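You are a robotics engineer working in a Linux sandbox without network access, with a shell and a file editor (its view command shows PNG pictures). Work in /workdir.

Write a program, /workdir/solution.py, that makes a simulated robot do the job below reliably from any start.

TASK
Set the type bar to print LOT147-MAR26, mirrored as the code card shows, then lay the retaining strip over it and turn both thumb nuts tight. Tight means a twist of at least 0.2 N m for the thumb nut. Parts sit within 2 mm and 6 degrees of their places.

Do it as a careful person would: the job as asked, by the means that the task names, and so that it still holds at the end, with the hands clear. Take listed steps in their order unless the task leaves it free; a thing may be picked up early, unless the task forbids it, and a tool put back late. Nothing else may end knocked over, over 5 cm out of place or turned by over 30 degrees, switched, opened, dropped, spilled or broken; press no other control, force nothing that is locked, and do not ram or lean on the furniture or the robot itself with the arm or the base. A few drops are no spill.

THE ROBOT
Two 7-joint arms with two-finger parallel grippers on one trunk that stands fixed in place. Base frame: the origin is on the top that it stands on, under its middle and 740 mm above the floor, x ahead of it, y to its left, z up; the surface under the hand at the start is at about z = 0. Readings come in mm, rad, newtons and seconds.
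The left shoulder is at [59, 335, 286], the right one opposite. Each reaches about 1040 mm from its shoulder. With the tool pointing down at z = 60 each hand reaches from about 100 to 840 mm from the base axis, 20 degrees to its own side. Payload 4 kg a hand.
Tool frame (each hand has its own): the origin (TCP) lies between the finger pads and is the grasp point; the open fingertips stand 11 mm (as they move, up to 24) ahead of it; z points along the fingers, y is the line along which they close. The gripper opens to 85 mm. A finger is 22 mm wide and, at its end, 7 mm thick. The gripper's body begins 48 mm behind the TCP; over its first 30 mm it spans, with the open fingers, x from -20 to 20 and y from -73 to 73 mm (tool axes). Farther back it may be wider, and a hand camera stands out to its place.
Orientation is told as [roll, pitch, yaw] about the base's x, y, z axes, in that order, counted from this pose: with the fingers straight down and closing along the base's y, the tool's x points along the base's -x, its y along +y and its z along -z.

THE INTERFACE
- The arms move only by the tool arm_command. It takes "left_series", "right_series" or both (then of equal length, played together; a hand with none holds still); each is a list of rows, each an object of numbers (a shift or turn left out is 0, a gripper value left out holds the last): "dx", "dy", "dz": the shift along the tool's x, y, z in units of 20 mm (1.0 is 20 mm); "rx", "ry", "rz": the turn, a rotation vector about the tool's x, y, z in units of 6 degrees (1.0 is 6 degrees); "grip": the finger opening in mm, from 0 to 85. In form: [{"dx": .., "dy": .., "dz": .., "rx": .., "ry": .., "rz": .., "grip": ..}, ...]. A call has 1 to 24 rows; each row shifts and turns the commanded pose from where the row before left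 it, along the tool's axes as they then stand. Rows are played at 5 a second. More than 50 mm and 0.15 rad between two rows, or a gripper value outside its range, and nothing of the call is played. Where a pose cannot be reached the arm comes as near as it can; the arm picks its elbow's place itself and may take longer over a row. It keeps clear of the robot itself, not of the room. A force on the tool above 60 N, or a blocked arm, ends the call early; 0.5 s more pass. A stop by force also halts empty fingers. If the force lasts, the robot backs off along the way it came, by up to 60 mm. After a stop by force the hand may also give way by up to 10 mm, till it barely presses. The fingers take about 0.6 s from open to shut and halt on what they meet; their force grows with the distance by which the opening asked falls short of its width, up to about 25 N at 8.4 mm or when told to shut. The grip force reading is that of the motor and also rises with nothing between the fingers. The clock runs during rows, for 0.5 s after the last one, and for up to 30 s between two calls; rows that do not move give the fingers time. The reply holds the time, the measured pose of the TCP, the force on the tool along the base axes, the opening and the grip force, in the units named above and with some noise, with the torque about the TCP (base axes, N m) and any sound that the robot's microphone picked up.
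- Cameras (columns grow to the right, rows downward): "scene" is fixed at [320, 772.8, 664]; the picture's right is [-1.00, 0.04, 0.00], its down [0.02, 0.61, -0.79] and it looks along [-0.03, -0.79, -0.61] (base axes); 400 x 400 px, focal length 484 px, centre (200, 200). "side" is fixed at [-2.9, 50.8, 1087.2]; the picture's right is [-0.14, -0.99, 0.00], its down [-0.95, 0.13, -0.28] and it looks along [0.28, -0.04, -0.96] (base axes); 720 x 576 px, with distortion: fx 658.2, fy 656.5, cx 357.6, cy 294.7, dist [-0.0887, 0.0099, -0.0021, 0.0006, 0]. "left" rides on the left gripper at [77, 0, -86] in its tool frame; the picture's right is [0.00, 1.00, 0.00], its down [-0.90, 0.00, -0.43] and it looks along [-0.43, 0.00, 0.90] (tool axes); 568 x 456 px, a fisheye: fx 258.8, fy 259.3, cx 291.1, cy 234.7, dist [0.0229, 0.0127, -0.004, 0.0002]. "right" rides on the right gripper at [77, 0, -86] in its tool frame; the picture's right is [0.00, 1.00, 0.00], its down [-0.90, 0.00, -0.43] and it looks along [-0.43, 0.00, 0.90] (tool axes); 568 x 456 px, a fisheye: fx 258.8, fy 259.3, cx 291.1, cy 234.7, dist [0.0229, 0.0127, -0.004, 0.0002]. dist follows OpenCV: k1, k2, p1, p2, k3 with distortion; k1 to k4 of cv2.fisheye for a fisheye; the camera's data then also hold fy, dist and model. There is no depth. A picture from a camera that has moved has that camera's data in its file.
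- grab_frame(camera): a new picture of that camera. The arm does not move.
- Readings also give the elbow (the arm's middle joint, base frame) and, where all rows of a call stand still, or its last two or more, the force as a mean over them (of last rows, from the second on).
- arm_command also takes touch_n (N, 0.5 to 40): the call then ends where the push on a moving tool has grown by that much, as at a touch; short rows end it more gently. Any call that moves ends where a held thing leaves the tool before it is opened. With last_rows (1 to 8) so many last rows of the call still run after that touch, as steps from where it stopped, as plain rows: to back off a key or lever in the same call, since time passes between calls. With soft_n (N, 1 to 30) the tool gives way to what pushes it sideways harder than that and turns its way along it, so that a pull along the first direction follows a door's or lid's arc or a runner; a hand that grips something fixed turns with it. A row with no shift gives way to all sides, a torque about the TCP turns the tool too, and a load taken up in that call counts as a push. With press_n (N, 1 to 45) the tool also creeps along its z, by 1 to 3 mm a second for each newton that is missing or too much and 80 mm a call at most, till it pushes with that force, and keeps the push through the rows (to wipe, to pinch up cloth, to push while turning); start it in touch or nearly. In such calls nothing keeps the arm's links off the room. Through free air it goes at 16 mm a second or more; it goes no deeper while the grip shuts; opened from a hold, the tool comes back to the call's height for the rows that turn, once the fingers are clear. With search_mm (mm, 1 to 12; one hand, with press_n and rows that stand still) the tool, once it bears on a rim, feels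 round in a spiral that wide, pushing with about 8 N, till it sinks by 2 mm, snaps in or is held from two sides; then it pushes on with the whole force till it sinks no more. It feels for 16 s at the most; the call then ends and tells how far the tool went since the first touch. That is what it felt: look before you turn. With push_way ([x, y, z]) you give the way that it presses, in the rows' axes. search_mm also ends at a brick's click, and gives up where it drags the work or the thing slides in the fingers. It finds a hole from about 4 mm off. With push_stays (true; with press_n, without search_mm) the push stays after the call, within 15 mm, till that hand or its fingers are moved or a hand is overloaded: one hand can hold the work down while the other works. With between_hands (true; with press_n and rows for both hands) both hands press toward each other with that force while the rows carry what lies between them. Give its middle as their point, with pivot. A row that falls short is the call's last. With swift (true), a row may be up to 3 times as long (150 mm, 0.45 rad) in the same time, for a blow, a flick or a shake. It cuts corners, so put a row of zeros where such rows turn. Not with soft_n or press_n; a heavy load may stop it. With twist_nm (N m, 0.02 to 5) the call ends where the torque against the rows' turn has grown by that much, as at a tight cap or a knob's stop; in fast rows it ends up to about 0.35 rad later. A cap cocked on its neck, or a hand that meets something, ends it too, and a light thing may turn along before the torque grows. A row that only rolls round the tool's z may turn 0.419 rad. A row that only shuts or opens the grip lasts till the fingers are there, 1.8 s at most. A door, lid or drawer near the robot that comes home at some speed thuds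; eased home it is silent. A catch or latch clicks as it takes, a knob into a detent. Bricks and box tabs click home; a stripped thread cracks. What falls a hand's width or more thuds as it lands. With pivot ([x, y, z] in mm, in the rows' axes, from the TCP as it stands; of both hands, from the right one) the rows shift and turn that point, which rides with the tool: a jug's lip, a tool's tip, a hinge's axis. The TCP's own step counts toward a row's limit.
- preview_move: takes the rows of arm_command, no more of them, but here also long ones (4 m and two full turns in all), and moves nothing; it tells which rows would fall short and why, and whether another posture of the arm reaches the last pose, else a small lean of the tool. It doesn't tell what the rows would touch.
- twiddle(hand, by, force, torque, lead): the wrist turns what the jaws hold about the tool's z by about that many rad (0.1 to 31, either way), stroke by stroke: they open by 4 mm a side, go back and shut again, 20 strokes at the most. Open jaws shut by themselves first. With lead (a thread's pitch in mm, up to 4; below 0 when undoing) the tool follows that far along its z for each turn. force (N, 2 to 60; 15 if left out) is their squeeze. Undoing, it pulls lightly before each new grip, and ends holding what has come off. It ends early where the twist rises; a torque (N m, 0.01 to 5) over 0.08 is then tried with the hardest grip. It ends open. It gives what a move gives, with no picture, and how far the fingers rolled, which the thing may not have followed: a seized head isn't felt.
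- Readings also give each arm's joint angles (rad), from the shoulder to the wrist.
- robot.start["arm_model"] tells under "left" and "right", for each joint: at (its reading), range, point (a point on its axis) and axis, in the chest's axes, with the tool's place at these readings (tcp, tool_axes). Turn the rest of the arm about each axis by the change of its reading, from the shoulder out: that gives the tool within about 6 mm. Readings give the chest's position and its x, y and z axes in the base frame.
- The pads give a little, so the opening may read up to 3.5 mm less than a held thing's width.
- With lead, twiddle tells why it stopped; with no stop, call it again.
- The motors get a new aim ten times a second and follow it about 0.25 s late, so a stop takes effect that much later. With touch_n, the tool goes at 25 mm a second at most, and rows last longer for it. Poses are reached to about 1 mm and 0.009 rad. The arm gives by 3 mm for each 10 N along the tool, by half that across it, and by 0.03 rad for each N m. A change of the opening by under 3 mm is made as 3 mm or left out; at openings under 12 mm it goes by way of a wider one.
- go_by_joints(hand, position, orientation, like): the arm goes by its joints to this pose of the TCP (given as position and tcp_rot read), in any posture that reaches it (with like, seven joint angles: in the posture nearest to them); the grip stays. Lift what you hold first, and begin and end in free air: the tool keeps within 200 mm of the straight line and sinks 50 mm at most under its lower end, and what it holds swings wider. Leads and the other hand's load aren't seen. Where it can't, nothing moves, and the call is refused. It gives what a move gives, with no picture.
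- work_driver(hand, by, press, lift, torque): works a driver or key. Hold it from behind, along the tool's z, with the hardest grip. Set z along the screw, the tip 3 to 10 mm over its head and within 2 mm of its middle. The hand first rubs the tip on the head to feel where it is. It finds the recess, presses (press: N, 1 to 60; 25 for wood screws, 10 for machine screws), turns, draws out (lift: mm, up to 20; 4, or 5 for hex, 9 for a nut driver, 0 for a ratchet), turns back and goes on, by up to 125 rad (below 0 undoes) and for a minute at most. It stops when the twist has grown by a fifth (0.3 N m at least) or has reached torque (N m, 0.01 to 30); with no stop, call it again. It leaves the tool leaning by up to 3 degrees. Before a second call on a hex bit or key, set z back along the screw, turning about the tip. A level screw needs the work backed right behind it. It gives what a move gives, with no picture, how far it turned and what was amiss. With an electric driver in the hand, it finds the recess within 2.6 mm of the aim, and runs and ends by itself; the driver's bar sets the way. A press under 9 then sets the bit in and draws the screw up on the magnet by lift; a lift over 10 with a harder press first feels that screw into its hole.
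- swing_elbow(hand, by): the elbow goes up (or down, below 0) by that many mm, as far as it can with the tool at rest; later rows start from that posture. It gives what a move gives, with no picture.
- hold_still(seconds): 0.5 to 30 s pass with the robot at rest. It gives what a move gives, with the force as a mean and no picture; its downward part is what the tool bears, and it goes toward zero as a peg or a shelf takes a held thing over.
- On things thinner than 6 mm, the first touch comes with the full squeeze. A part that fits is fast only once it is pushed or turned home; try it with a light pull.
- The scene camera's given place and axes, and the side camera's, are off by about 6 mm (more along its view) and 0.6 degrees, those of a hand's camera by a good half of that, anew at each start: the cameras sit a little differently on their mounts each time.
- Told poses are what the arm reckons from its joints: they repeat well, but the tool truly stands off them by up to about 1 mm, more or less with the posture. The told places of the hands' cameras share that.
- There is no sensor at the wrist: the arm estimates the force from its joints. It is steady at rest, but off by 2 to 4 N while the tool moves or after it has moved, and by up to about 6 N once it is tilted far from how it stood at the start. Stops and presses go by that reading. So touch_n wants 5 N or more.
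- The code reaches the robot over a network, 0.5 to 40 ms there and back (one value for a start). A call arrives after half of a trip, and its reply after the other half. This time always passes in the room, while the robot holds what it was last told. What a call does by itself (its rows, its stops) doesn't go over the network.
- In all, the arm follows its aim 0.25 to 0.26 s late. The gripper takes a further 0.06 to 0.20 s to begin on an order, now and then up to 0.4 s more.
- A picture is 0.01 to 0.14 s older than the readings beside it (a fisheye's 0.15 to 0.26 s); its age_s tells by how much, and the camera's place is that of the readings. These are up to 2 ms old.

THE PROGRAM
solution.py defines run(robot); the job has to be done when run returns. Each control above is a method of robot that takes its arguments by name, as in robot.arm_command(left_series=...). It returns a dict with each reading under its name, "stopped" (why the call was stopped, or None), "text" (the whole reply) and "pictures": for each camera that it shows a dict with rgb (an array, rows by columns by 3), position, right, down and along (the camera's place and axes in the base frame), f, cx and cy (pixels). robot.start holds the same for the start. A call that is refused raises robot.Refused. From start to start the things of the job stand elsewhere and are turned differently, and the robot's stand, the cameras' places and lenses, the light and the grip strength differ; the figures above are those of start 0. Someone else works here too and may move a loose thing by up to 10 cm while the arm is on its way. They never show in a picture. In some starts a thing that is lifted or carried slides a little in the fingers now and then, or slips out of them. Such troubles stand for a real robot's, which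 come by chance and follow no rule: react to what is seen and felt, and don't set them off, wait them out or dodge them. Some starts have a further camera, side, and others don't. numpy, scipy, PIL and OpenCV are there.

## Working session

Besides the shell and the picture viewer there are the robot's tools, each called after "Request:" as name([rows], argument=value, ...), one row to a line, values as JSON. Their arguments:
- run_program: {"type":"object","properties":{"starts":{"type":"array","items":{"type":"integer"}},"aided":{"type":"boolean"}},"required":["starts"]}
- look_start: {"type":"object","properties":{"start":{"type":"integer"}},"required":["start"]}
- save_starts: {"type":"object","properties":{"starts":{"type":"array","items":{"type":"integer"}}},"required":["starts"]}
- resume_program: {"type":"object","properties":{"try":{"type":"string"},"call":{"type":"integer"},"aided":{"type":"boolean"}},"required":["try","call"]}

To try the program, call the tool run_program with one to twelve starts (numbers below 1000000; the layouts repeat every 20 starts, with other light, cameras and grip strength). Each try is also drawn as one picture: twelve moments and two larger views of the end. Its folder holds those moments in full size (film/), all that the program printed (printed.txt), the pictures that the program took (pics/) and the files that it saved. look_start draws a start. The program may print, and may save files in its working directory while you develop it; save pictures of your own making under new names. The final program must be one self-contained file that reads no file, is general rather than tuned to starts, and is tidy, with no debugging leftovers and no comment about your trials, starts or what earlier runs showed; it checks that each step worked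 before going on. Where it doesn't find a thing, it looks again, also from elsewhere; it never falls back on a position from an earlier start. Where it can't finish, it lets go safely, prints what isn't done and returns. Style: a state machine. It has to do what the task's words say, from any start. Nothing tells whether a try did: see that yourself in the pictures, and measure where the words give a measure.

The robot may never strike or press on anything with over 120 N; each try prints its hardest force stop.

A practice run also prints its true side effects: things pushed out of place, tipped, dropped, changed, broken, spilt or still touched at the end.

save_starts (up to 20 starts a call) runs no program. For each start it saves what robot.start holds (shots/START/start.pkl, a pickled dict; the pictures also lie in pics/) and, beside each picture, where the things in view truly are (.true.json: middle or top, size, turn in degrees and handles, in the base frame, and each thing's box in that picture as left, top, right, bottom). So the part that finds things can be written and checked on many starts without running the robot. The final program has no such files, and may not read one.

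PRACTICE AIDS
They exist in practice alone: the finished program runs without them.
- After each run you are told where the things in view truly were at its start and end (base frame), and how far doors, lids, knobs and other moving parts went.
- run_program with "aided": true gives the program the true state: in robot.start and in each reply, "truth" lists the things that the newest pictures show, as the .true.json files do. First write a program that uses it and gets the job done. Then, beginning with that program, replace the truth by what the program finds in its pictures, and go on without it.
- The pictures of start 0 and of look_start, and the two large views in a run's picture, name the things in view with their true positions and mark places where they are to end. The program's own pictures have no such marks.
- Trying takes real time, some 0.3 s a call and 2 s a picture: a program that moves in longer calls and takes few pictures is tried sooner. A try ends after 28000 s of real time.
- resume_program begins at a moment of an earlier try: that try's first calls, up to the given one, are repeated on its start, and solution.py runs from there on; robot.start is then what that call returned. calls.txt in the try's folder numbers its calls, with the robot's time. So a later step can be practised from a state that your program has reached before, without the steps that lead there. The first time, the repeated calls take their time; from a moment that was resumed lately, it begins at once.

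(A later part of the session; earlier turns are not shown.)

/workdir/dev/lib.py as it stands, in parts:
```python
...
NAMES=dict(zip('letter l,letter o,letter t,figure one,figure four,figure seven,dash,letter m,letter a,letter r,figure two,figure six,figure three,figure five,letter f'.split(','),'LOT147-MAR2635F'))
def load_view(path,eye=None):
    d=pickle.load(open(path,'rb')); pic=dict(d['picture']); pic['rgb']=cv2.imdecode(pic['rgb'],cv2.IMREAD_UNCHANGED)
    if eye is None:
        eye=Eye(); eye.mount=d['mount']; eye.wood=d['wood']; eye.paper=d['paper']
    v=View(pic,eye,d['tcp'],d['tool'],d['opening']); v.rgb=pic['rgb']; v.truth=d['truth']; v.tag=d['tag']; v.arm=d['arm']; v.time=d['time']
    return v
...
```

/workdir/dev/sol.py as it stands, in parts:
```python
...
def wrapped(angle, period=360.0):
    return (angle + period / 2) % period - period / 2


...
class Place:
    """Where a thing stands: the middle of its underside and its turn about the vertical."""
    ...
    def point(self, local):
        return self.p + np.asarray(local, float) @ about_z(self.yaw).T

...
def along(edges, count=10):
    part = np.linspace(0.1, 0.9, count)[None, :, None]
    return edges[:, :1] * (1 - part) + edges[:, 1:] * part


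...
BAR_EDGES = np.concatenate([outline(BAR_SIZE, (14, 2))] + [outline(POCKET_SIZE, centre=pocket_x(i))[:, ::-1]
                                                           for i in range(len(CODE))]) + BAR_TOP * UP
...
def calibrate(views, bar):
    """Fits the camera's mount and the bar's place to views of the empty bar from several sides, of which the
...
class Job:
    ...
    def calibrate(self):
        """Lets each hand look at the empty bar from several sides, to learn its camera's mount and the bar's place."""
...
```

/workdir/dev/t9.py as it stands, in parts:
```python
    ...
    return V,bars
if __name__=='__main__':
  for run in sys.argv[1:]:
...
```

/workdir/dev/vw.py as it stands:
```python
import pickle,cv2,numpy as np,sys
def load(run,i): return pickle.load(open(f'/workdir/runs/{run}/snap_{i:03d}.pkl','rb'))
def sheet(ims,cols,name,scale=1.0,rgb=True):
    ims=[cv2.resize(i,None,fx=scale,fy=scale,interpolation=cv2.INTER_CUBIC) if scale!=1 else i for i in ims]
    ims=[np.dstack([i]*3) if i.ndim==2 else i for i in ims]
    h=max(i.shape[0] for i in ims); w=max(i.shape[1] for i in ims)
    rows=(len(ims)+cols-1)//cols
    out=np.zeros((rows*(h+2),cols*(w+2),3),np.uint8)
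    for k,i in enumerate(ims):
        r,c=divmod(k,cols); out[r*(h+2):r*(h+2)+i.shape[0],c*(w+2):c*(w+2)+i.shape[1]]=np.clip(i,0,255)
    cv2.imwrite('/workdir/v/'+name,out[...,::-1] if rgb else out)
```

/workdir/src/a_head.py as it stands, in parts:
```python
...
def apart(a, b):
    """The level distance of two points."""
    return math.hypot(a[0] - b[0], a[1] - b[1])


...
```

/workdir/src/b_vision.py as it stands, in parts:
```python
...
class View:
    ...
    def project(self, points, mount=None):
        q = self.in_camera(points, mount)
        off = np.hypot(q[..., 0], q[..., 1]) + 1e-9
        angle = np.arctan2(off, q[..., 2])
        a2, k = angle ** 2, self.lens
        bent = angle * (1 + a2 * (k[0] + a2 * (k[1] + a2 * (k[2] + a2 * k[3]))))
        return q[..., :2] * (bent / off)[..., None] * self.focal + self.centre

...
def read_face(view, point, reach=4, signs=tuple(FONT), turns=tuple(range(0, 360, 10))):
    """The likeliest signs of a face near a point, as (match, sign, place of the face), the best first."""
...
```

```bash
cd /workdir; grep -v "'q'" runs/015_start52/log.txt | grep -A14 "carry:left thumb" | head -24 | cut -c1-250; grep -h twiddle runs/015*/log.txt | cut -c1-200; echo; grep -h "moved None" runs/015_start{47,54}/log.txt | cut -c1-200 | head -30; grep -B1 -A1 '!!' runs/015_start47/log.txt | grep -v "^--" | cut -c1-200| sed -n '1,4p;40,50p'
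```

```text
375 v104 t697 c0 r carry:left thumb nut 
      call 379 arm_command r [265.4, 73.8, 75.4] F [-1.0, 0.9, 1.6] w 25.5 stopped in row 5 (right hand): TOUCH  
377 v105 t700 c0 r put_in:left thumb nut 
      call 417 twiddle r [264.9, 74.4, 68.7] F [-1.9, 0.8, -0.1] w 38.8  {'fingers rolled': 0.995, 'strokes': 1} 
      call 423 twiddle r [264.6, 73.2, 68.6] F [-0.3, 2.2, 0.9] w 38.8  {'fingers rolled': 0.995, 'strokes': 1} 
      call 429 twiddle r [264.8, 73.7, 68.5] F [0.1, 0.8, 0.6] w 39.2  {'fingers rolled': 0.995, 'strokes': 1} 
      call 435 twiddle r [265.3, 73.9, 68.5] F [-1.2, 1.8, -0.1] w 39.2  {'fingers rolled': 0.995, 'strokes': 1} 
      call 441 twiddle r [264.7, 73.8, 68.6] F [-0.1, 1.3, 0.0] w 39.2  {'fingers rolled': 0.995, 'strokes': 2} 
      call 447 twiddle r [264.6, 73.5, 68.3] F [-0.7, 2.0, 0.6] w 39.2  {'fingers rolled': 0.995, 'strokes': 1} 
   !! Trouble('the left thumb nut does not get tight')
379 v105 t957 c0 r run_down:left thumb nut 
448 v105 t959 c0 r recover:left thumb nut 
450 v105 t974 c7 l survey:left thumb nut bar [265.0, -49.7, 0.0]@-89.9 strip [266.0, -51.5, 34.0]@-90.1 nuts ['[317.1, 38.8, 0.0]@-89.9', 'None'] specks 3
459 v109 t974 c0 l calibrate:left thumb nut [('left', [3.23, -4.78, -2.22, -0.32, -0.25, 0.21], '[265.25, -50.34, 0.0]@-90.21'), ('right', [-2.99, 3.47, 7.48, -0.28, 0.24, -0.05], '[264.99, -49.7, 0.0]@-89.93')]
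   !! Trouble('the left thumb nut is not in sight')
      call 373 twiddle l [264.6, -224.8, 68.1] F [0.6, 0.6, -0.1] w 38.4 the twist at the wrist rose to the torque asked for {'fingers rolled': 0.454, 'strokes': 2} 
      call 430 twiddle l [264.3, 22.6, 68.9] F [-0.9, 1.0, 0.1] w 38.9  {'fingers rolled': 0.995, 'strokes': 2} 
      call 436 twiddle l [265.0, 22.9, 69.2] F [0.0, -0.3, 0.5] w 38.9  {'fingers rolled': 0.995, 'strokes': 2} 
      call 442 twiddle l [264.8, 22.8, 68.4] F [0.7, 1.2, 0.3] w 38.9 the twist at the wrist rose to the torque asked for {'fingers rolled': 0.297, 'strokes': 2} 
      call 375 twiddle l [213.9, -223.2, 68.4] F [-0.2, 1.1, -1.0] w 38.4 the twist at the wrist rose to the torque asked for {'fingers rolled': 0.0, 'strokes': 2} 
      call 432 twiddle l [215.1, 23.3, 68.4] F [1.0, 1.3, 0.4] w 38.4 the twist at the wrist rose to the torque asked for {'fingers rolled': 0.035, 'strokes': 2} 
      call 529 twiddle l [215.2, -74.0, 68.7] F [0.0, 1.2, -0.1] w 38.4 the twist at the wrist rose to the torque asked for {'head pan, tilt': [0.035, 1.084], 'fingers rolled': 0.035, 'strokes': 2} 
      call 605 twiddle r [214.2, 173.2, 67.8] F [1.5, -1.4, 0.8] w 38.4 the twist at the wrist rose to the torque asked for {'head pan, tilt': [0.035, 1.084], 'fingers rolled': 0.855, 'strokes': 2} 
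      call 320 twiddle r [265.0, -173.9, 68.1] F [-0.9, 1.3, -1.4] w 38.9  {'fingers rolled': 0.995, 'strokes': 1} 
      call 326 twiddle r [265.0, -174.3, 68.6] F [-0.1, 0.2, -2.8] w 38.9  {'fingers rolled': 0.995, 'strokes': 1} 
      call 332 twiddle r [264.7, -174.6, 68.7] F [0.9, 0.5, -2.0] w 38.9  {'fingers rolled': 0.995, 'strokes': 2} 
      call 338 twiddle r [265.2, -173.6, 68.7] F [-0.4, -0.8, -1.6] w 38.9  {'fingers rolled': 0.995, 'strokes': 1} 
      call 344 twiddle r [265.0, -174.9, 68.6] F [0.1, 0.6, -1.3] w 38.9 the twist at the wrist rose to the torque asked for {'fingers rolled': 0.035, 'strokes': 2} 
      call 401 twiddle r [265.3, 73.7, 67.6] F [0.8, 2.3, -1.6] w 38.3 the twist at the wrist rose to the torque asked for {'fingers rolled': 0.192, 'strokes': 2} 
      call 332 twiddle r [264.3, -172.1, 68.6] F [-1.0, 0.8, -0.4] w 39.2 the twist at the wrist rose to the torque asked for {'fingers rolled': 0.192, 'strokes': 2} 
      call 389 twiddle r [264.9, 74.2, 68.2] F [-1.9, 0.4, -0.5] w 38.4 the twist at the wrist rose to the torque asked for {'fingers rolled': 0.017, 'strokes': 2} 
      call 322 twiddle l [264.8, -173.8, 67.8] F [-0.2, -0.9, -0.1] w 39.1 the twist at the wrist rose to the torque asked for {'head pan, tilt': [-0.014, 1.004], 'fingers rolled': 0.035, 'strokes': 2
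      call 379 twiddle l [264.9, 72.9, 68.5] F [1.6, 0.3, 0.0] w 38.4 the twist at the wrist rose to the torque asked for {'head pan, tilt': [-0.014, 1.004], 'fingers rolled': 0.506, 'strokes': 2} 
      call 358 twiddle l [265.2, -174.3, 66.9] F [-0.9, 1.4, -1.1] w 38.8 the twist at the wrist rose to the torque asked for {'fingers rolled': 0.349, 'strokes': 2} 
      call 417 twiddle r [264.9, 74.4, 68.7] F [-1.9, 0.8, -0.1] w 38.8  {'fingers rolled': 0.995, 'strokes': 1} 
      call 423 twiddle r [264.6, 73.2, 68.6] F [-0.3, 2.2, 0.9] w 38.8  {'fingers rolled': 0.995, 'strokes': 1} 
      call 429 twiddle r [264.8, 73.7, 68.5] F [0.1, 0.8, 0.6] w 39.2  {'fingers rolled': 0.995, 'strokes': 1} 
      call 435 twiddle r [265.3, 73.9, 68.5] F [-1.2, 1.8, -0.1] w 39.2  {'fingers rolled': 0.995, 'strokes': 1} 
      call 441 twiddle r [264.7, 73.8, 68.6] F [-0.1, 1.3, 0.0] w 39.2  {'fingers rolled': 0.995, 'strokes': 2} 
      call 447 twiddle r [264.6, 73.5, 68.3] F [-0.7, 2.0, 0.6] w 39.2  {'fingers rolled': 0.995, 'strokes': 1} 
      call 371 twiddle r [264.0, -172.7, 68.4] F [-0.2, -0.1, 0.0] w 38.5 the twist at the wrist rose to the torque asked for {'fingers rolled': 0.017, 'strokes': 2} 
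      call 428 twiddle r [264.5, 74.6, 68.3] F [-0.1, -0.5, -1.1] w 38.9 the twist at the wrist rose to the torque asked for {'fingers rolled': 0.017, 'strokes': 2} 
      call 422 twiddle l [214.6, -174.3, 68.3] F [0.8, 1.2, 1.2] w 38.5 the twist at the wrist rose to the torque asked for {'fingers rolled': 0.017, 'strokes': 2} 
      call 493 twiddle l [214.6, 72.6, 68.6] F [0.2, 0.0, 0.1] w 38.7  {'fingers rolled': 0.995, 'strokes': 1} 
      call 499 twiddle l [215.1, 73.0, 68.4] F [-0.4, 0.5, -0.6] w 39.5 the twist at the wrist rose to the torque asked for {'fingers rolled': 0.401, 'strokes': 2} 
      call 347 twiddle l [214.4, -172.4, 68.0] F [-2.7, -1.0, -1.6] w 38.7 the twist at the wrist rose to the torque asked for {'fingers rolled': 0.035, 'strokes': 2} 
      call 405 twiddle l [215.6, 75.0, 68.2] F [-3.2, -1.5, -2.2] w 39.7  {'fingers rolled': 0.995, 'strokes': 2} 
      call 411 twiddle l [215.3, 74.8, 68.2] F [-3.1, -0.6, -1.6] w 39.7  {'fingers rolled': 0.995, 'strokes': 1} 
      call 417 twiddle l [214.6, 75.2, 68.9] F [-4.5, -0.6, -1.9] w 38.7  {'fingers rolled': 0.995, 'strokes': 1} 
      call 423 twiddle l [215.0, 74.5, 69.1] F [-0.7, -0.2, -1.4] w 38.7 the twist at the wrist rose to the torque asked for {'fingers rolled': 0.524, 'strokes': 2} 

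      in hand at [297.7, 391.9, 43.9]@96.0 exp [297.9, 389.0, 4.0]@276.0 moved None 0.2 true [([298.0, 389.0, 21.0], -84.0, 0)]
      in hand at [315.1, 172.3, 40.3]@90.6 exp [315.1, 169.4, 0.4]@270.6 moved None -0.1 true [([315.0, 169.0, 17.0], -90.0, 0)]
      in hand at [314.0, 172.5, 40.2]@89.7 exp [314.0, 169.5, 0.3]@269.7 moved None 0.1 true [([314.0, 169.0, 17.0], -90.0, 0)]
      in hand at [314.2, 172.5, 40.3]@90.2 exp [314.2, 169.4, 0.4]@270.2 moved None 0.2 true [([314.0, 169.0, 17.0], -90.0, 0)]
      in hand at [314.2, 173.1, 39.9]@90.3 exp [314.3, 170.1, 0.0]@270.3 moved None -0.1 true [([314.0, 169.0, 17.0], -90.0, 0)]
      in hand at [314.7, 171.8, 40.0]@90.7 exp [314.6, 169.0, 0.1]@270.7 moved None -0.0 true [([315.0, 169.0, 17.0], -89.0, 0)]
      in hand at [314.9, 172.1, 40.4]@90.2 exp [315.0, 169.2, 0.5]@270.2 moved None -0.1 true [([315.0, 169.0, 17.0], -90.0, 0)]
      in hand at [314.2, 172.4, 40.1]@90.6 exp [314.2, 169.5, 0.2]@270.6 moved None -0.1 true [([314.0, 169.0, 17.0], -89.0, 0)]
      in hand at [314.2, 172.4, 39.7]@90.4 exp [314.1, 169.3, -0.2]@270.4 moved None -0.1 true [([314.0, 169.0, 17.0], -90.0, 0)]
      in hand at [314.7, 173.1, 39.9]@89.8 exp [314.5, 170.2, -0.0]@269.8 moved None -0.1 true [([315.0, 169.0, 17.0], -90.0, 0)]
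      in hand at [314.4, 172.9, 39.7]@90.4 exp [314.3, 169.9, -0.2]@270.4 moved None -0.1 true [([314.0, 169.0, 17.0], -90.0, 0)]
      in hand at [314.7, 173.0, 39.6]@90.3 exp [314.6, 170.0, -0.3]@270.3 moved None -0.0 true [([315.0, 169.0, 17.0], -90.0, 0)]
      in hand at [314.7, 172.9, 39.7]@89.7 exp [314.6, 170.0, -0.2]@269.7 moved None -0.1 true [([315.0, 169.0, 17.0], -90.0, 0)]
      in hand at [314.7, 173.6, 39.6]@91.2 exp [314.7, 170.6, -0.3]@271.2 moved None -0.3 true [([315.0, 170.0, 17.0], -89.0, 0)]
      in hand at [215.0, -4.1, 105.3]@90.0 exp [215.3, -7.4, 65.4]@270.0 moved None 13.2 true [([215.0, -7.0, 82.0], -90.0, 0)]
      in hand at [275.8, -263.4, 43.4]@100.8 exp [275.2, -260.4, 3.5]@100.8 moved None 0.2 true [([276.0, -261.0, 21.0], 100.0, 0)]
      in hand at [315.9, -106.8, 39.6]@268.6 exp [316.0, -109.8, -0.3]@268.6 moved None 0.1 true [([316.0, -109.0, 17.0], -93.0, 0)]
      in hand at [315.5, -107.3, 39.7]@267.9 exp [315.4, -110.4, -0.2]@267.9 moved None 0.0 true [([316.0, -109.0, 17.0], -92.0, 0)]
      in hand at [316.0, -106.1, 40.1]@269.0 exp [315.9, -109.1, 0.2]@269.0 moved None 0.1 true [([316.0, -108.0, 17.0], -92.0, 0)]
      in hand at [315.8, -106.9, 40.2]@267.7 exp [315.7, -109.9, 0.3]@267.7 moved None 0.2 true [([316.0, -109.0, 17.0], -92.0, 0)]
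      in hand at [297.7, 391.9, 43.9]@96.0 exp [297.9, 389.0, 4.0]@276.0 moved None 0.2 true [([298.0, 389.0, 21.0], -84.0, 0)]
   !! Trouble('the slug A has shifted in the fingers')
195 v60 t327 c0 l pick_up:slug A [298.0, 392.0, 43.9]@96.1 final True w 18.0
      in hand at [315.1, 172.3, 40.3]@90.6 exp [315.1, 169.4, 0.4]@270.6 moved None -0.1 true [([315.0, 169.0, 17.0], -90.0, 0)]
      in hand at [314.7, 173.6, 39.6]@91.2 exp [314.7, 170.6, -0.3]@271.2 moved None -0.3 true [([315.0, 170.0, 17.0], -89.0, 0)]
   !! Trouble('the slug A has shifted in the fingers')
377 v99 t552 c0 l pick_up:slug A [314.5, 173.0, 39.9]@90.9 final True w 18.0
```

```bash
cd /workdir/dev; cat > t6.py <<'E'
from lib import *
ims=[]
def crop(v,c,r=45,k=3):
    p=v.project(np.array(c,float)).astype(int); im=cv2.copyMakeBorder(v.rgb,r,r,r,r,0)[p[1]:p[1]+2*r,p[0]:p[0]+2*r]
    return cv2.resize(im,None,fx=k,fy=k,interpolation=cv2.INTER_CUBIC)
for run,n,s in (('47',60,'A'),('47',63,'A'),('46',67,'A'),('54',None,'R')):
    if n is None:
        n=[i for i,f in enumerate(sorted(glob.glob(f'/workdir/runs/015_start{run}/view_*.pkl'))) if load_view(f).tag=='pick_up:slug R'][1]
    v=load_view(f'/workdir/runs/015_start{run}/view_{n:03d}.pkl')
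    t=[t for t in v.truth if NAMES.get(t['name'].replace(' slug',''))==s][0]
    c=np.array(t['centre'])+[0,0,16.2]
    print(v.tag,[(round(a,2),b,np.round(f.p-c,1).tolist(),round(f.yaw-t['yaw'])) for a,b,f in read_face(v,c,4,[s],t['yaw']+np.arange(-10,11,10))])
    ims.append(crop(v,c))
for n in (93,94,95,100,101,102,104,105):
    v=load_view(f'/workdir/runs/015_start46/view_{n:03d}.pkl')
    t=min([t for t in v.truth if 'nut' in t['name']],key=lambda t:apart(t['centre'],v.tcp))
    print(n,t['centre'],t['tilt']); ims.append(crop(v,t['centre']))
sheet(ims,4,'a.png')
E
python t6.py
```

```text
pick_up:slug A [(np.float64(0.74), 'A', [-0.0, -0.6, 0.0], 1)]
pick_up:slug A [(np.float64(0.71), 'A', [0.2, -0.2, 0.0], 0)]
carry:slug A [(np.float64(0.73), 'A', [0.3, -0.0, 0.0], 1)]
pick_up:slug R [(np.float64(0.7), 'R', [-0.3, 0.0, 0.0], -3)]
93 [346.0, 94.0, 6.0] 0
94 [346.0, 94.0, 6.0] 0
95 [346.0, 94.0, 6.0] 0
100 [318.0, -35.0, 6.0] 180
101 [318.0, -35.0, 6.0] 180
102 [318.0, -35.0, 6.0] 180
104 [365.0, -30.0, 6.0] 180
105 [365.0, -30.0, 6.0] 180
```

View /workdir/v/a.png

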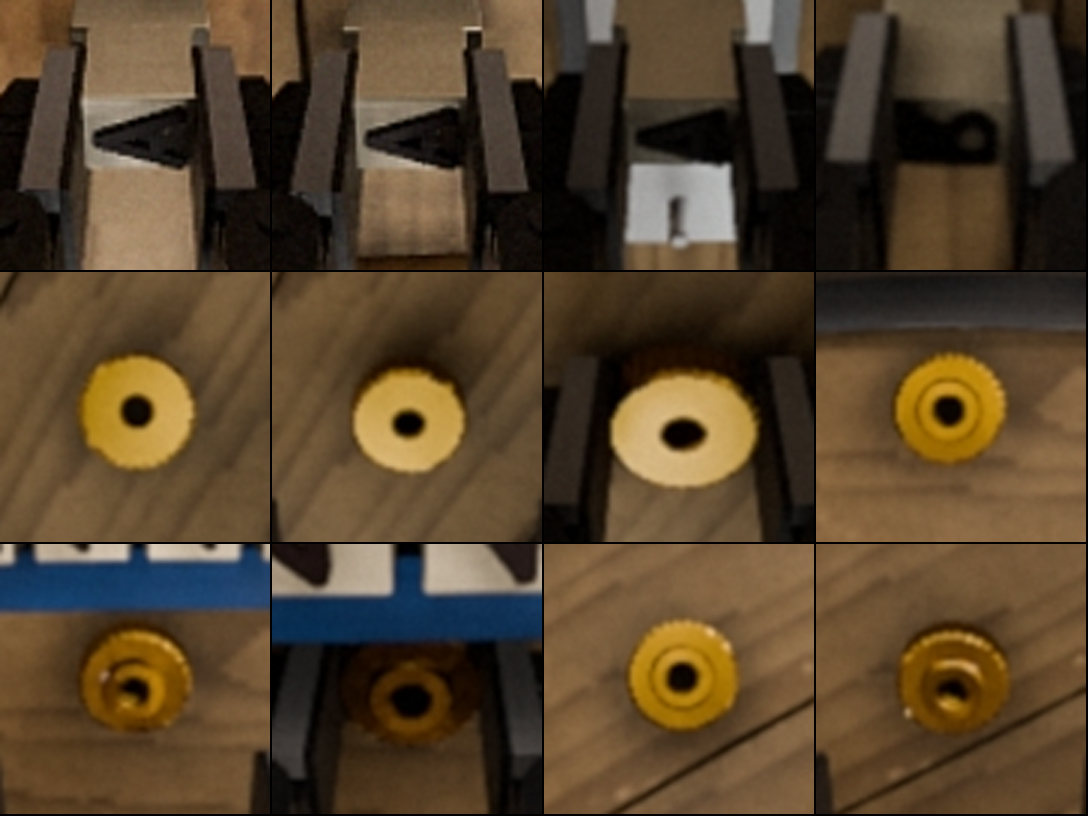

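```bash
cd /workdir/dev; cat > t8.py <<'E'
from lib import *
import sol
ims=[]
for run,ns in (('015_start46',range(6,10)),('015_start52',range(6,10))):
    V=[load_view(f'/workdir/runs/{run}/view_{n:03d}.pkl') for n in range(4,22)]
    print([(i+4,v.arm[0],v.tag[:5]) for i,v in enumerate(V)])
E
python t8.py; head -12 ../runs/015_start52/log.txt | cut -c1-200; head -8 ../runs/015_start46/log.txt | cut -c1-200; cat > t15.py <<'E'
from lib import *
from multiprocessing import Pool
def work(run):
    out=[];last=None
    for f in sorted(glob.glob(run+'/view_*.pkl')):
        tag=pickle.load(open(f,'rb'))['tag']
        if not tag.startswith(('pick_up:slug','carry:slug')): continue
        v=load_view(f); s=tag[-1]
        t=[t for t in v.truth if NAMES.get(t['name'].replace(' slug',''))==s]
        if not t: continue
        t=t[0]; c=np.r_[t['centre'][:2],v.tcp[2]-6.7]
        a,b,fc=read_face(v,c,4,[s],t['yaw']+np.arange(-10,11,10))[0]
        rel=(fc.p-v.tcp)@v.tool
        d=None
        if tag.startswith('carry') and last is not None: d=rel-last
        last=rel if tag.startswith('pick') else None
        out.append((f[14:],tag,a,(fc.p-c)@v.tool,wrapped(fc.yaw-t['yaw'],180),d,t['centre'][2]+16.2-c[2]))
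    return out
if __name__=='__main__':
    with Pool(2) as p: R=sum(p.map(work,sorted(glob.glob('/workdir/runs/015_*'))),[])
    print(len(R),np.round(np.percentile([r[2] for r in R],[0,1,5,20,50]),2))
    print('err',np.round(np.std([r[3] for r in R],0),2),np.round(np.abs([r[3] for r in R]).max(0),2),np.round(np.percentile(np.abs([r[4] for r in R]),[50,95,100]),1))
    D=np.array([r[5] for r in R if r[5] is not None]); print(np.round(np.percentile(np.abs(D[:,:2]),[50,90,97],axis=0),2))
    for r in R:
        if r[5] is not None and np.abs(r[5]).max()>0.55 or r[2]<0.68: print(r[0],r[1],round(r[2],2),np.round(r[3],1),round(r[4]),r[5] is not None and np.round(r[5],2),round(r[6],1))
E
python t15.py
```

```text
[(4, 'l', 'surve'), (5, 'l', 'surve'), (6, 'l', 'calib'), (7, 'l', 'calib'), (8, 'l', 'calib'), (9, 'l', 'calib'), (10, 'l', 'surve'), (11, 'l', 'surve'), (12, 'r', 'surve'), (13, 'r', 'surve'), (14, 'r', 'calib'), (15, 'r', 'calib'), (16, 'r', 'calib'), (17, 'r', 'calib'), (18, 'l', 'calib'), (19, 'l', 'calib'), (20, 'l', 'calib'), (21, 'l', 'calib')]
[(4, 'l', 'surve'), (5, 'l', 'surve'), (6, 'l', 'calib'), (7, 'l', 'calib'), (8, 'l', 'calib'), (9, 'l', 'calib'), (10, 'r', 'calib'), (11, 'r', 'calib'), (12, 'r', 'calib'), (13, 'r', 'calib'), (14, 'r', 'surve'), (15, 'r', 'surve'), (16, 'l', 'surve'), (17, 'l', 'surve'), (18, 'r', 'calib'), (19, 'r', 'calib'), (20, 'r', 'calib'), (21, 'r', 'calib')]
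grab keys ['stopped', 'text', 'taken', 'truth', 'pictures']
2 v2 t27 c7 l survey: bar [268.8, -43.8, 0.0]@-90.0 strip [448.8, -45.0, 12.0]@-90.0 nuts ['[319.0, 49.5, 0.0]@-90.0', '[268.0, 226.5, 0.0]@-90.0'] specks 15
   !! Trouble("the right camera's views of the bar do not agree")
11 v6 t66 c8 r calibrate: [('left', [3.23, -4.78, -2.22, -0.32, -0.25, 0.21], '[265.25, -50.34, 0.0]@-90.21'), ('right', [0.0, 0.0, 0.0, 0.0, 0.0, 0.0], 'None')]
28 v14 t72 c0 r recover: 
30 v14 t89 c7 l survey: bar [265.2, -50.3, 0.0]@-90.2 strip [445.0, -46.2, 12.0]@-90.0 nuts ['[317.5, 49.5, 0.0]@-90.2', '[265.0, 225.0, 0.0]@-90.2'] specks 15
   !! Trouble("the right camera's views of the bar do not agree")
39 v18 t111 c3 r calibrate: [('left', [3.23, -4.78, -2.22, -0.32, -0.25, 0.21], '[265.25, -50.34, 0.0]@-90.21'), ('right', [0.0, 0.0, 0.0, 0.0, 0.0, 0.0], 'None')]
48 v22 t116 c0 r recover: 
50 v22 t133 c5 l survey: bar [265.2, -50.3, 0.0]@-90.2 strip [447.7, -46.2, 12.0]@-89.2 nuts ['[319.0, 51.0, 0.0]@-90.2', '[265.0, 225.0, 0.0]@-90.2'] specks 16
59 v26 t153 c3 r calibrate: [('left', [3.23, -4.78, -2.22, -0.32, -0.25, 0.21], '[265.25, -50.34, 0.0]@-90.21'), ('right', [-2.99, 3.47, 7.48, -0.28, 0.24, -0.05], '[264.99, -49.7, 0.0]@-89.93')]
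68 v30 t164 c1 l search:slug L TMA-1367 specks 8
grab keys ['stopped', 'text', 'taken', 'truth', 'pictures']
3 v2 t28 c7 l survey: bar [266.3, 1.4, 0.0]@-90.9 strip [442.5, 2.5, 12.0]@-90.0 nuts ['[346.0, 100.5, 0.0]@-90.9', '[311.5, 255.0, 0.0]@-90.9'] specks 17
   !! Trouble("the left camera's views of the bar do not agree")
12 v6 t46 c4 l calibrate: [('left', [0.0, 0.0, 0.0, 0.0, 0.0, 0.0], 'None'), ('right', [0.0, 0.0, 0.0, 0.0, 0.0, 0.0], 'None')]
20 v10 t52 c0 l recover: 
22 v10 t70 c5 r survey: bar [266.3, 1.4, 0.0]@-90.9 strip [442.5, 2.5, 12.0]@-90.0 nuts ['[347.5, 100.5, 0.0]@-90.9', '[311.5, 255.0, 0.0]@-90.9'] specks 17
31 v14 t107 c6 l calibrate: [('left', [-0.72, -6.4, -2.56, -0.09, 0.4, -0.25], '[265.05, -0.1, 0.0]@-90.11'), ('right', [2.09, 1.41, -5.18, 0.07, -0.06, 0.47], '[264.79, -0.43, 0.0]@-89.98')]
48 v22 t115 c1 l search:slug L TMA-1367 specks 9
296 [0.59 0.61 0.7  0.84 0.89]
err [0.6  0.65 0.  ] [3.09 3.88 0.01] [0.6 2.2 5.2]
[[0.15 0.11]
 [0.47 0.3 ]
 [0.73 0.35]]
015_start46/view_037.pkl carry:slug T 0.91 [0.1 0.5 0. ] 0 [0.74 0.23 0.  ] 0.0
015_start46/view_076.pkl carry:slug R 0.91 [ 0.2 -0.4  0. ] -1 [-0.62 -0.35 -0.01] -0.2
015_start46/view_081.pkl carry:slug 2 0.96 [ 0.2 -0.5 -0. ] 0 [-0.74 -0.34  0.02] -0.5
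015_start47/view_066.pkl pick_up:slug A 0.61 [ 0.3  2.7 -0. ] -2 False -0.3
015_start47/view_069.pkl pick_up:slug A 0.6 [0.4 2.6 0. ] 0 False -0.4
015_start47/view_072.pkl pick_up:slug A 0.66 [-0.2  0.2 -0. ] 1 False 0.0
015_start47/view_075.pkl pick_up:slug A 0.59 [1.4 3.9 0. ] 0 False -0.1
015_start47/view_078.pkl pick_up:slug A 0.61 [ 0.3  0.5 -0. ] 1 False -0.5
015_start47/view_081.pkl pick_up:slug A 0.67 [ 0.1  0.4 -0. ] 0 False -0.2
015_start47/view_084.pkl pick_up:slug A 0.61 [0.2 2.  0. ] -1 False 0.2
015_start47/view_090.pkl pick_up:slug A 0.64 [-0.9 -0.6 -0. ] 1 False 0.2
015_start47/view_093.pkl pick_up:slug A 0.6 [-0.6  2.7  0. ] -2 False 0.3
015_start47/view_096.pkl pick_up:slug A 0.62 [0.1 2.6 0. ] -1 False 0.2
015_start47/view_099.pkl pick_up:slug A 0.65 [0.  0.2 0. ] 2 False 0.3
015_start49/view_064.pkl carry:slug R 0.93 [-0.1 -0.4 -0. ] -1 [-0.61 -0.36 -0.  ] -0.5
015_start51/view_019.pkl carry:slug L 0.92 [ 0.2 -0.4 -0. ] -1 [ 0.68 -0.06  0.01] 0.4
015_start52/view_080.pkl carry:slug R 0.93 [ 0.4 -0.5 -0. ] -1 [-0.63 -0.21  0.01] -0.3
015_start53/view_019.pkl carry:slug L 0.93 [ 1.8 -0.5  0. ] -1 [ 2.68  0.09 -0.01] -1.9
015_start53/view_028.pkl carry:slug O 0.89 [ 3.1 -0.8  0. ] -1 [ 2.63 -0.15 -0.01] -3.8
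015_start54/view_075.pkl pick_up:slug R 0.66 [-0.7 -0.6  0. ] -5 False 0.2
015_start54/view_090.pkl carry:slug 2 0.95 [-0.6  0.1  0. ] 0 [-0.63 -0.2   0.01] -0.8
015_start55/view_069.pkl carry:slug R 0.94 [ 1.5 -0.1  0. ] -1 [ 1.18 -0.13 -0.  ] -2.0
015_start55/view_074.pkl carry:slug 2 0.96 [-0.4  0.2 -0. ] 0 [-0.61  0.17 -0.02] -0.4
```

```bash
cd /workdir/dev; cat > t8.py <<'E'
from lib import *
import sol
ims=[]
for run,ns,b,tr in (('015_start46',range(6,10),Place(np.array([266.3,1.4,0]),-90.9),(265,0)),('015_start52',range(10,14),Place(np.array([265.25,-50.34,0]),-90.2),(265,-50))):
    W=[load_view(f'/workdir/runs/{run}/view_{n:03d}.pkl') for n in ns]
    for v in W: v.eye=W[0].eye
    W=W[2:]+W[:2]
    ob=sol.best_shift
    def spy(*a):
        r=ob(*a); print('   shift',r); return r
    sol.best_shift=spy
    m,p,s=sol.calibrate(W,b); sol.best_shift=ob
    print(np.round(m*[1,1,1,57.3,57.3,57.3],2),np.round(p.p,2),round(p.yaw,2),round(s,2))
    for v in W:
        im=v.rgb.copy()
        for q in v.project(along(p.point(BAR_EDGES)),m).reshape(-1,2)[::3]: cv2.circle(im,tuple(np.round(q).astype(int)),0,(255,0,0),-1)
        ims.append(cv2.resize(im,None,fx=0.75,fy=0.75,interpolation=cv2.INTER_AREA))
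sheet(ims,4,'a.png')
E
python t8.py
```

```text
   shift (array([-13.,   0.,   0.]), np.float32(208.70573))
   shift (array([-7., -1.,  0.]), np.float32(228.29967))
   shift (array([-7., -1.,  0.]), np.float32(275.88025))
   shift (array([-8., -1.,  0.]), np.float32(363.47192))
   shift (array([-8., -1.,  0.]), np.float32(571.8108))
   shift (array([-8., -1.,  0.]), np.float32(558.71313))
   shift (array([-7.,  0.,  0.]), np.float32(370.6409))
   shift (array([-6.,  0.,  0.]), np.float32(290.58597))
   shift (array([-9.,  0.,  0.]), np.float32(244.59465))
   shift (array([1., 0., 2.]), np.float32(550.9418))
   shift (array([ 7., -7.,  0.]), np.float32(453.7054))
   shift (array([6., 6., 0.]), np.float32(429.97745))
   shift (array([8., 6., 0.]), np.float32(602.1625))
[-0.63 -6.1  -2.47 -0.04  0.44 -0.45] [ 2.6488e+02 -2.3000e-01  0.0000e+00] -89.91 0.94
   shift (array([-1., -5.,  0.]), np.float32(94.88655))
   shift (array([  2., -13.,   0.]), np.float32(124.40254))
   shift (array([  3., -13.,   0.]), np.float32(163.79459))
   shift (array([  5., -13.,   0.]), np.float32(254.17484))
   shift (array([ 5., -5.,  0.]), np.float32(401.82184))
   shift (array([ 5., -2.,  0.]), np.float32(317.5055))
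   shift (array([ 4., -2.,  0.]), np.float32(173.7814))
   shift (array([  6., -12.,   0.]), np.float32(111.59048))
   shift (array([3., 5., 0.]), np.float32(90.27892))
   shift (array([2., 3., 6.]), np.float32(626.63727))
   shift (array([-8., -1.,  6.]), np.float32(453.34933))
   shift (array([-3., -5.,  6.]), np.float32(369.76874))
   shift (array([-3., -5.,  4.]), np.float32(510.31317))
[-1.38 -4.75  3.65 -0.36  1.06 -0.01] [269.12 -58.12   0.  ] -89.63 0.54
```

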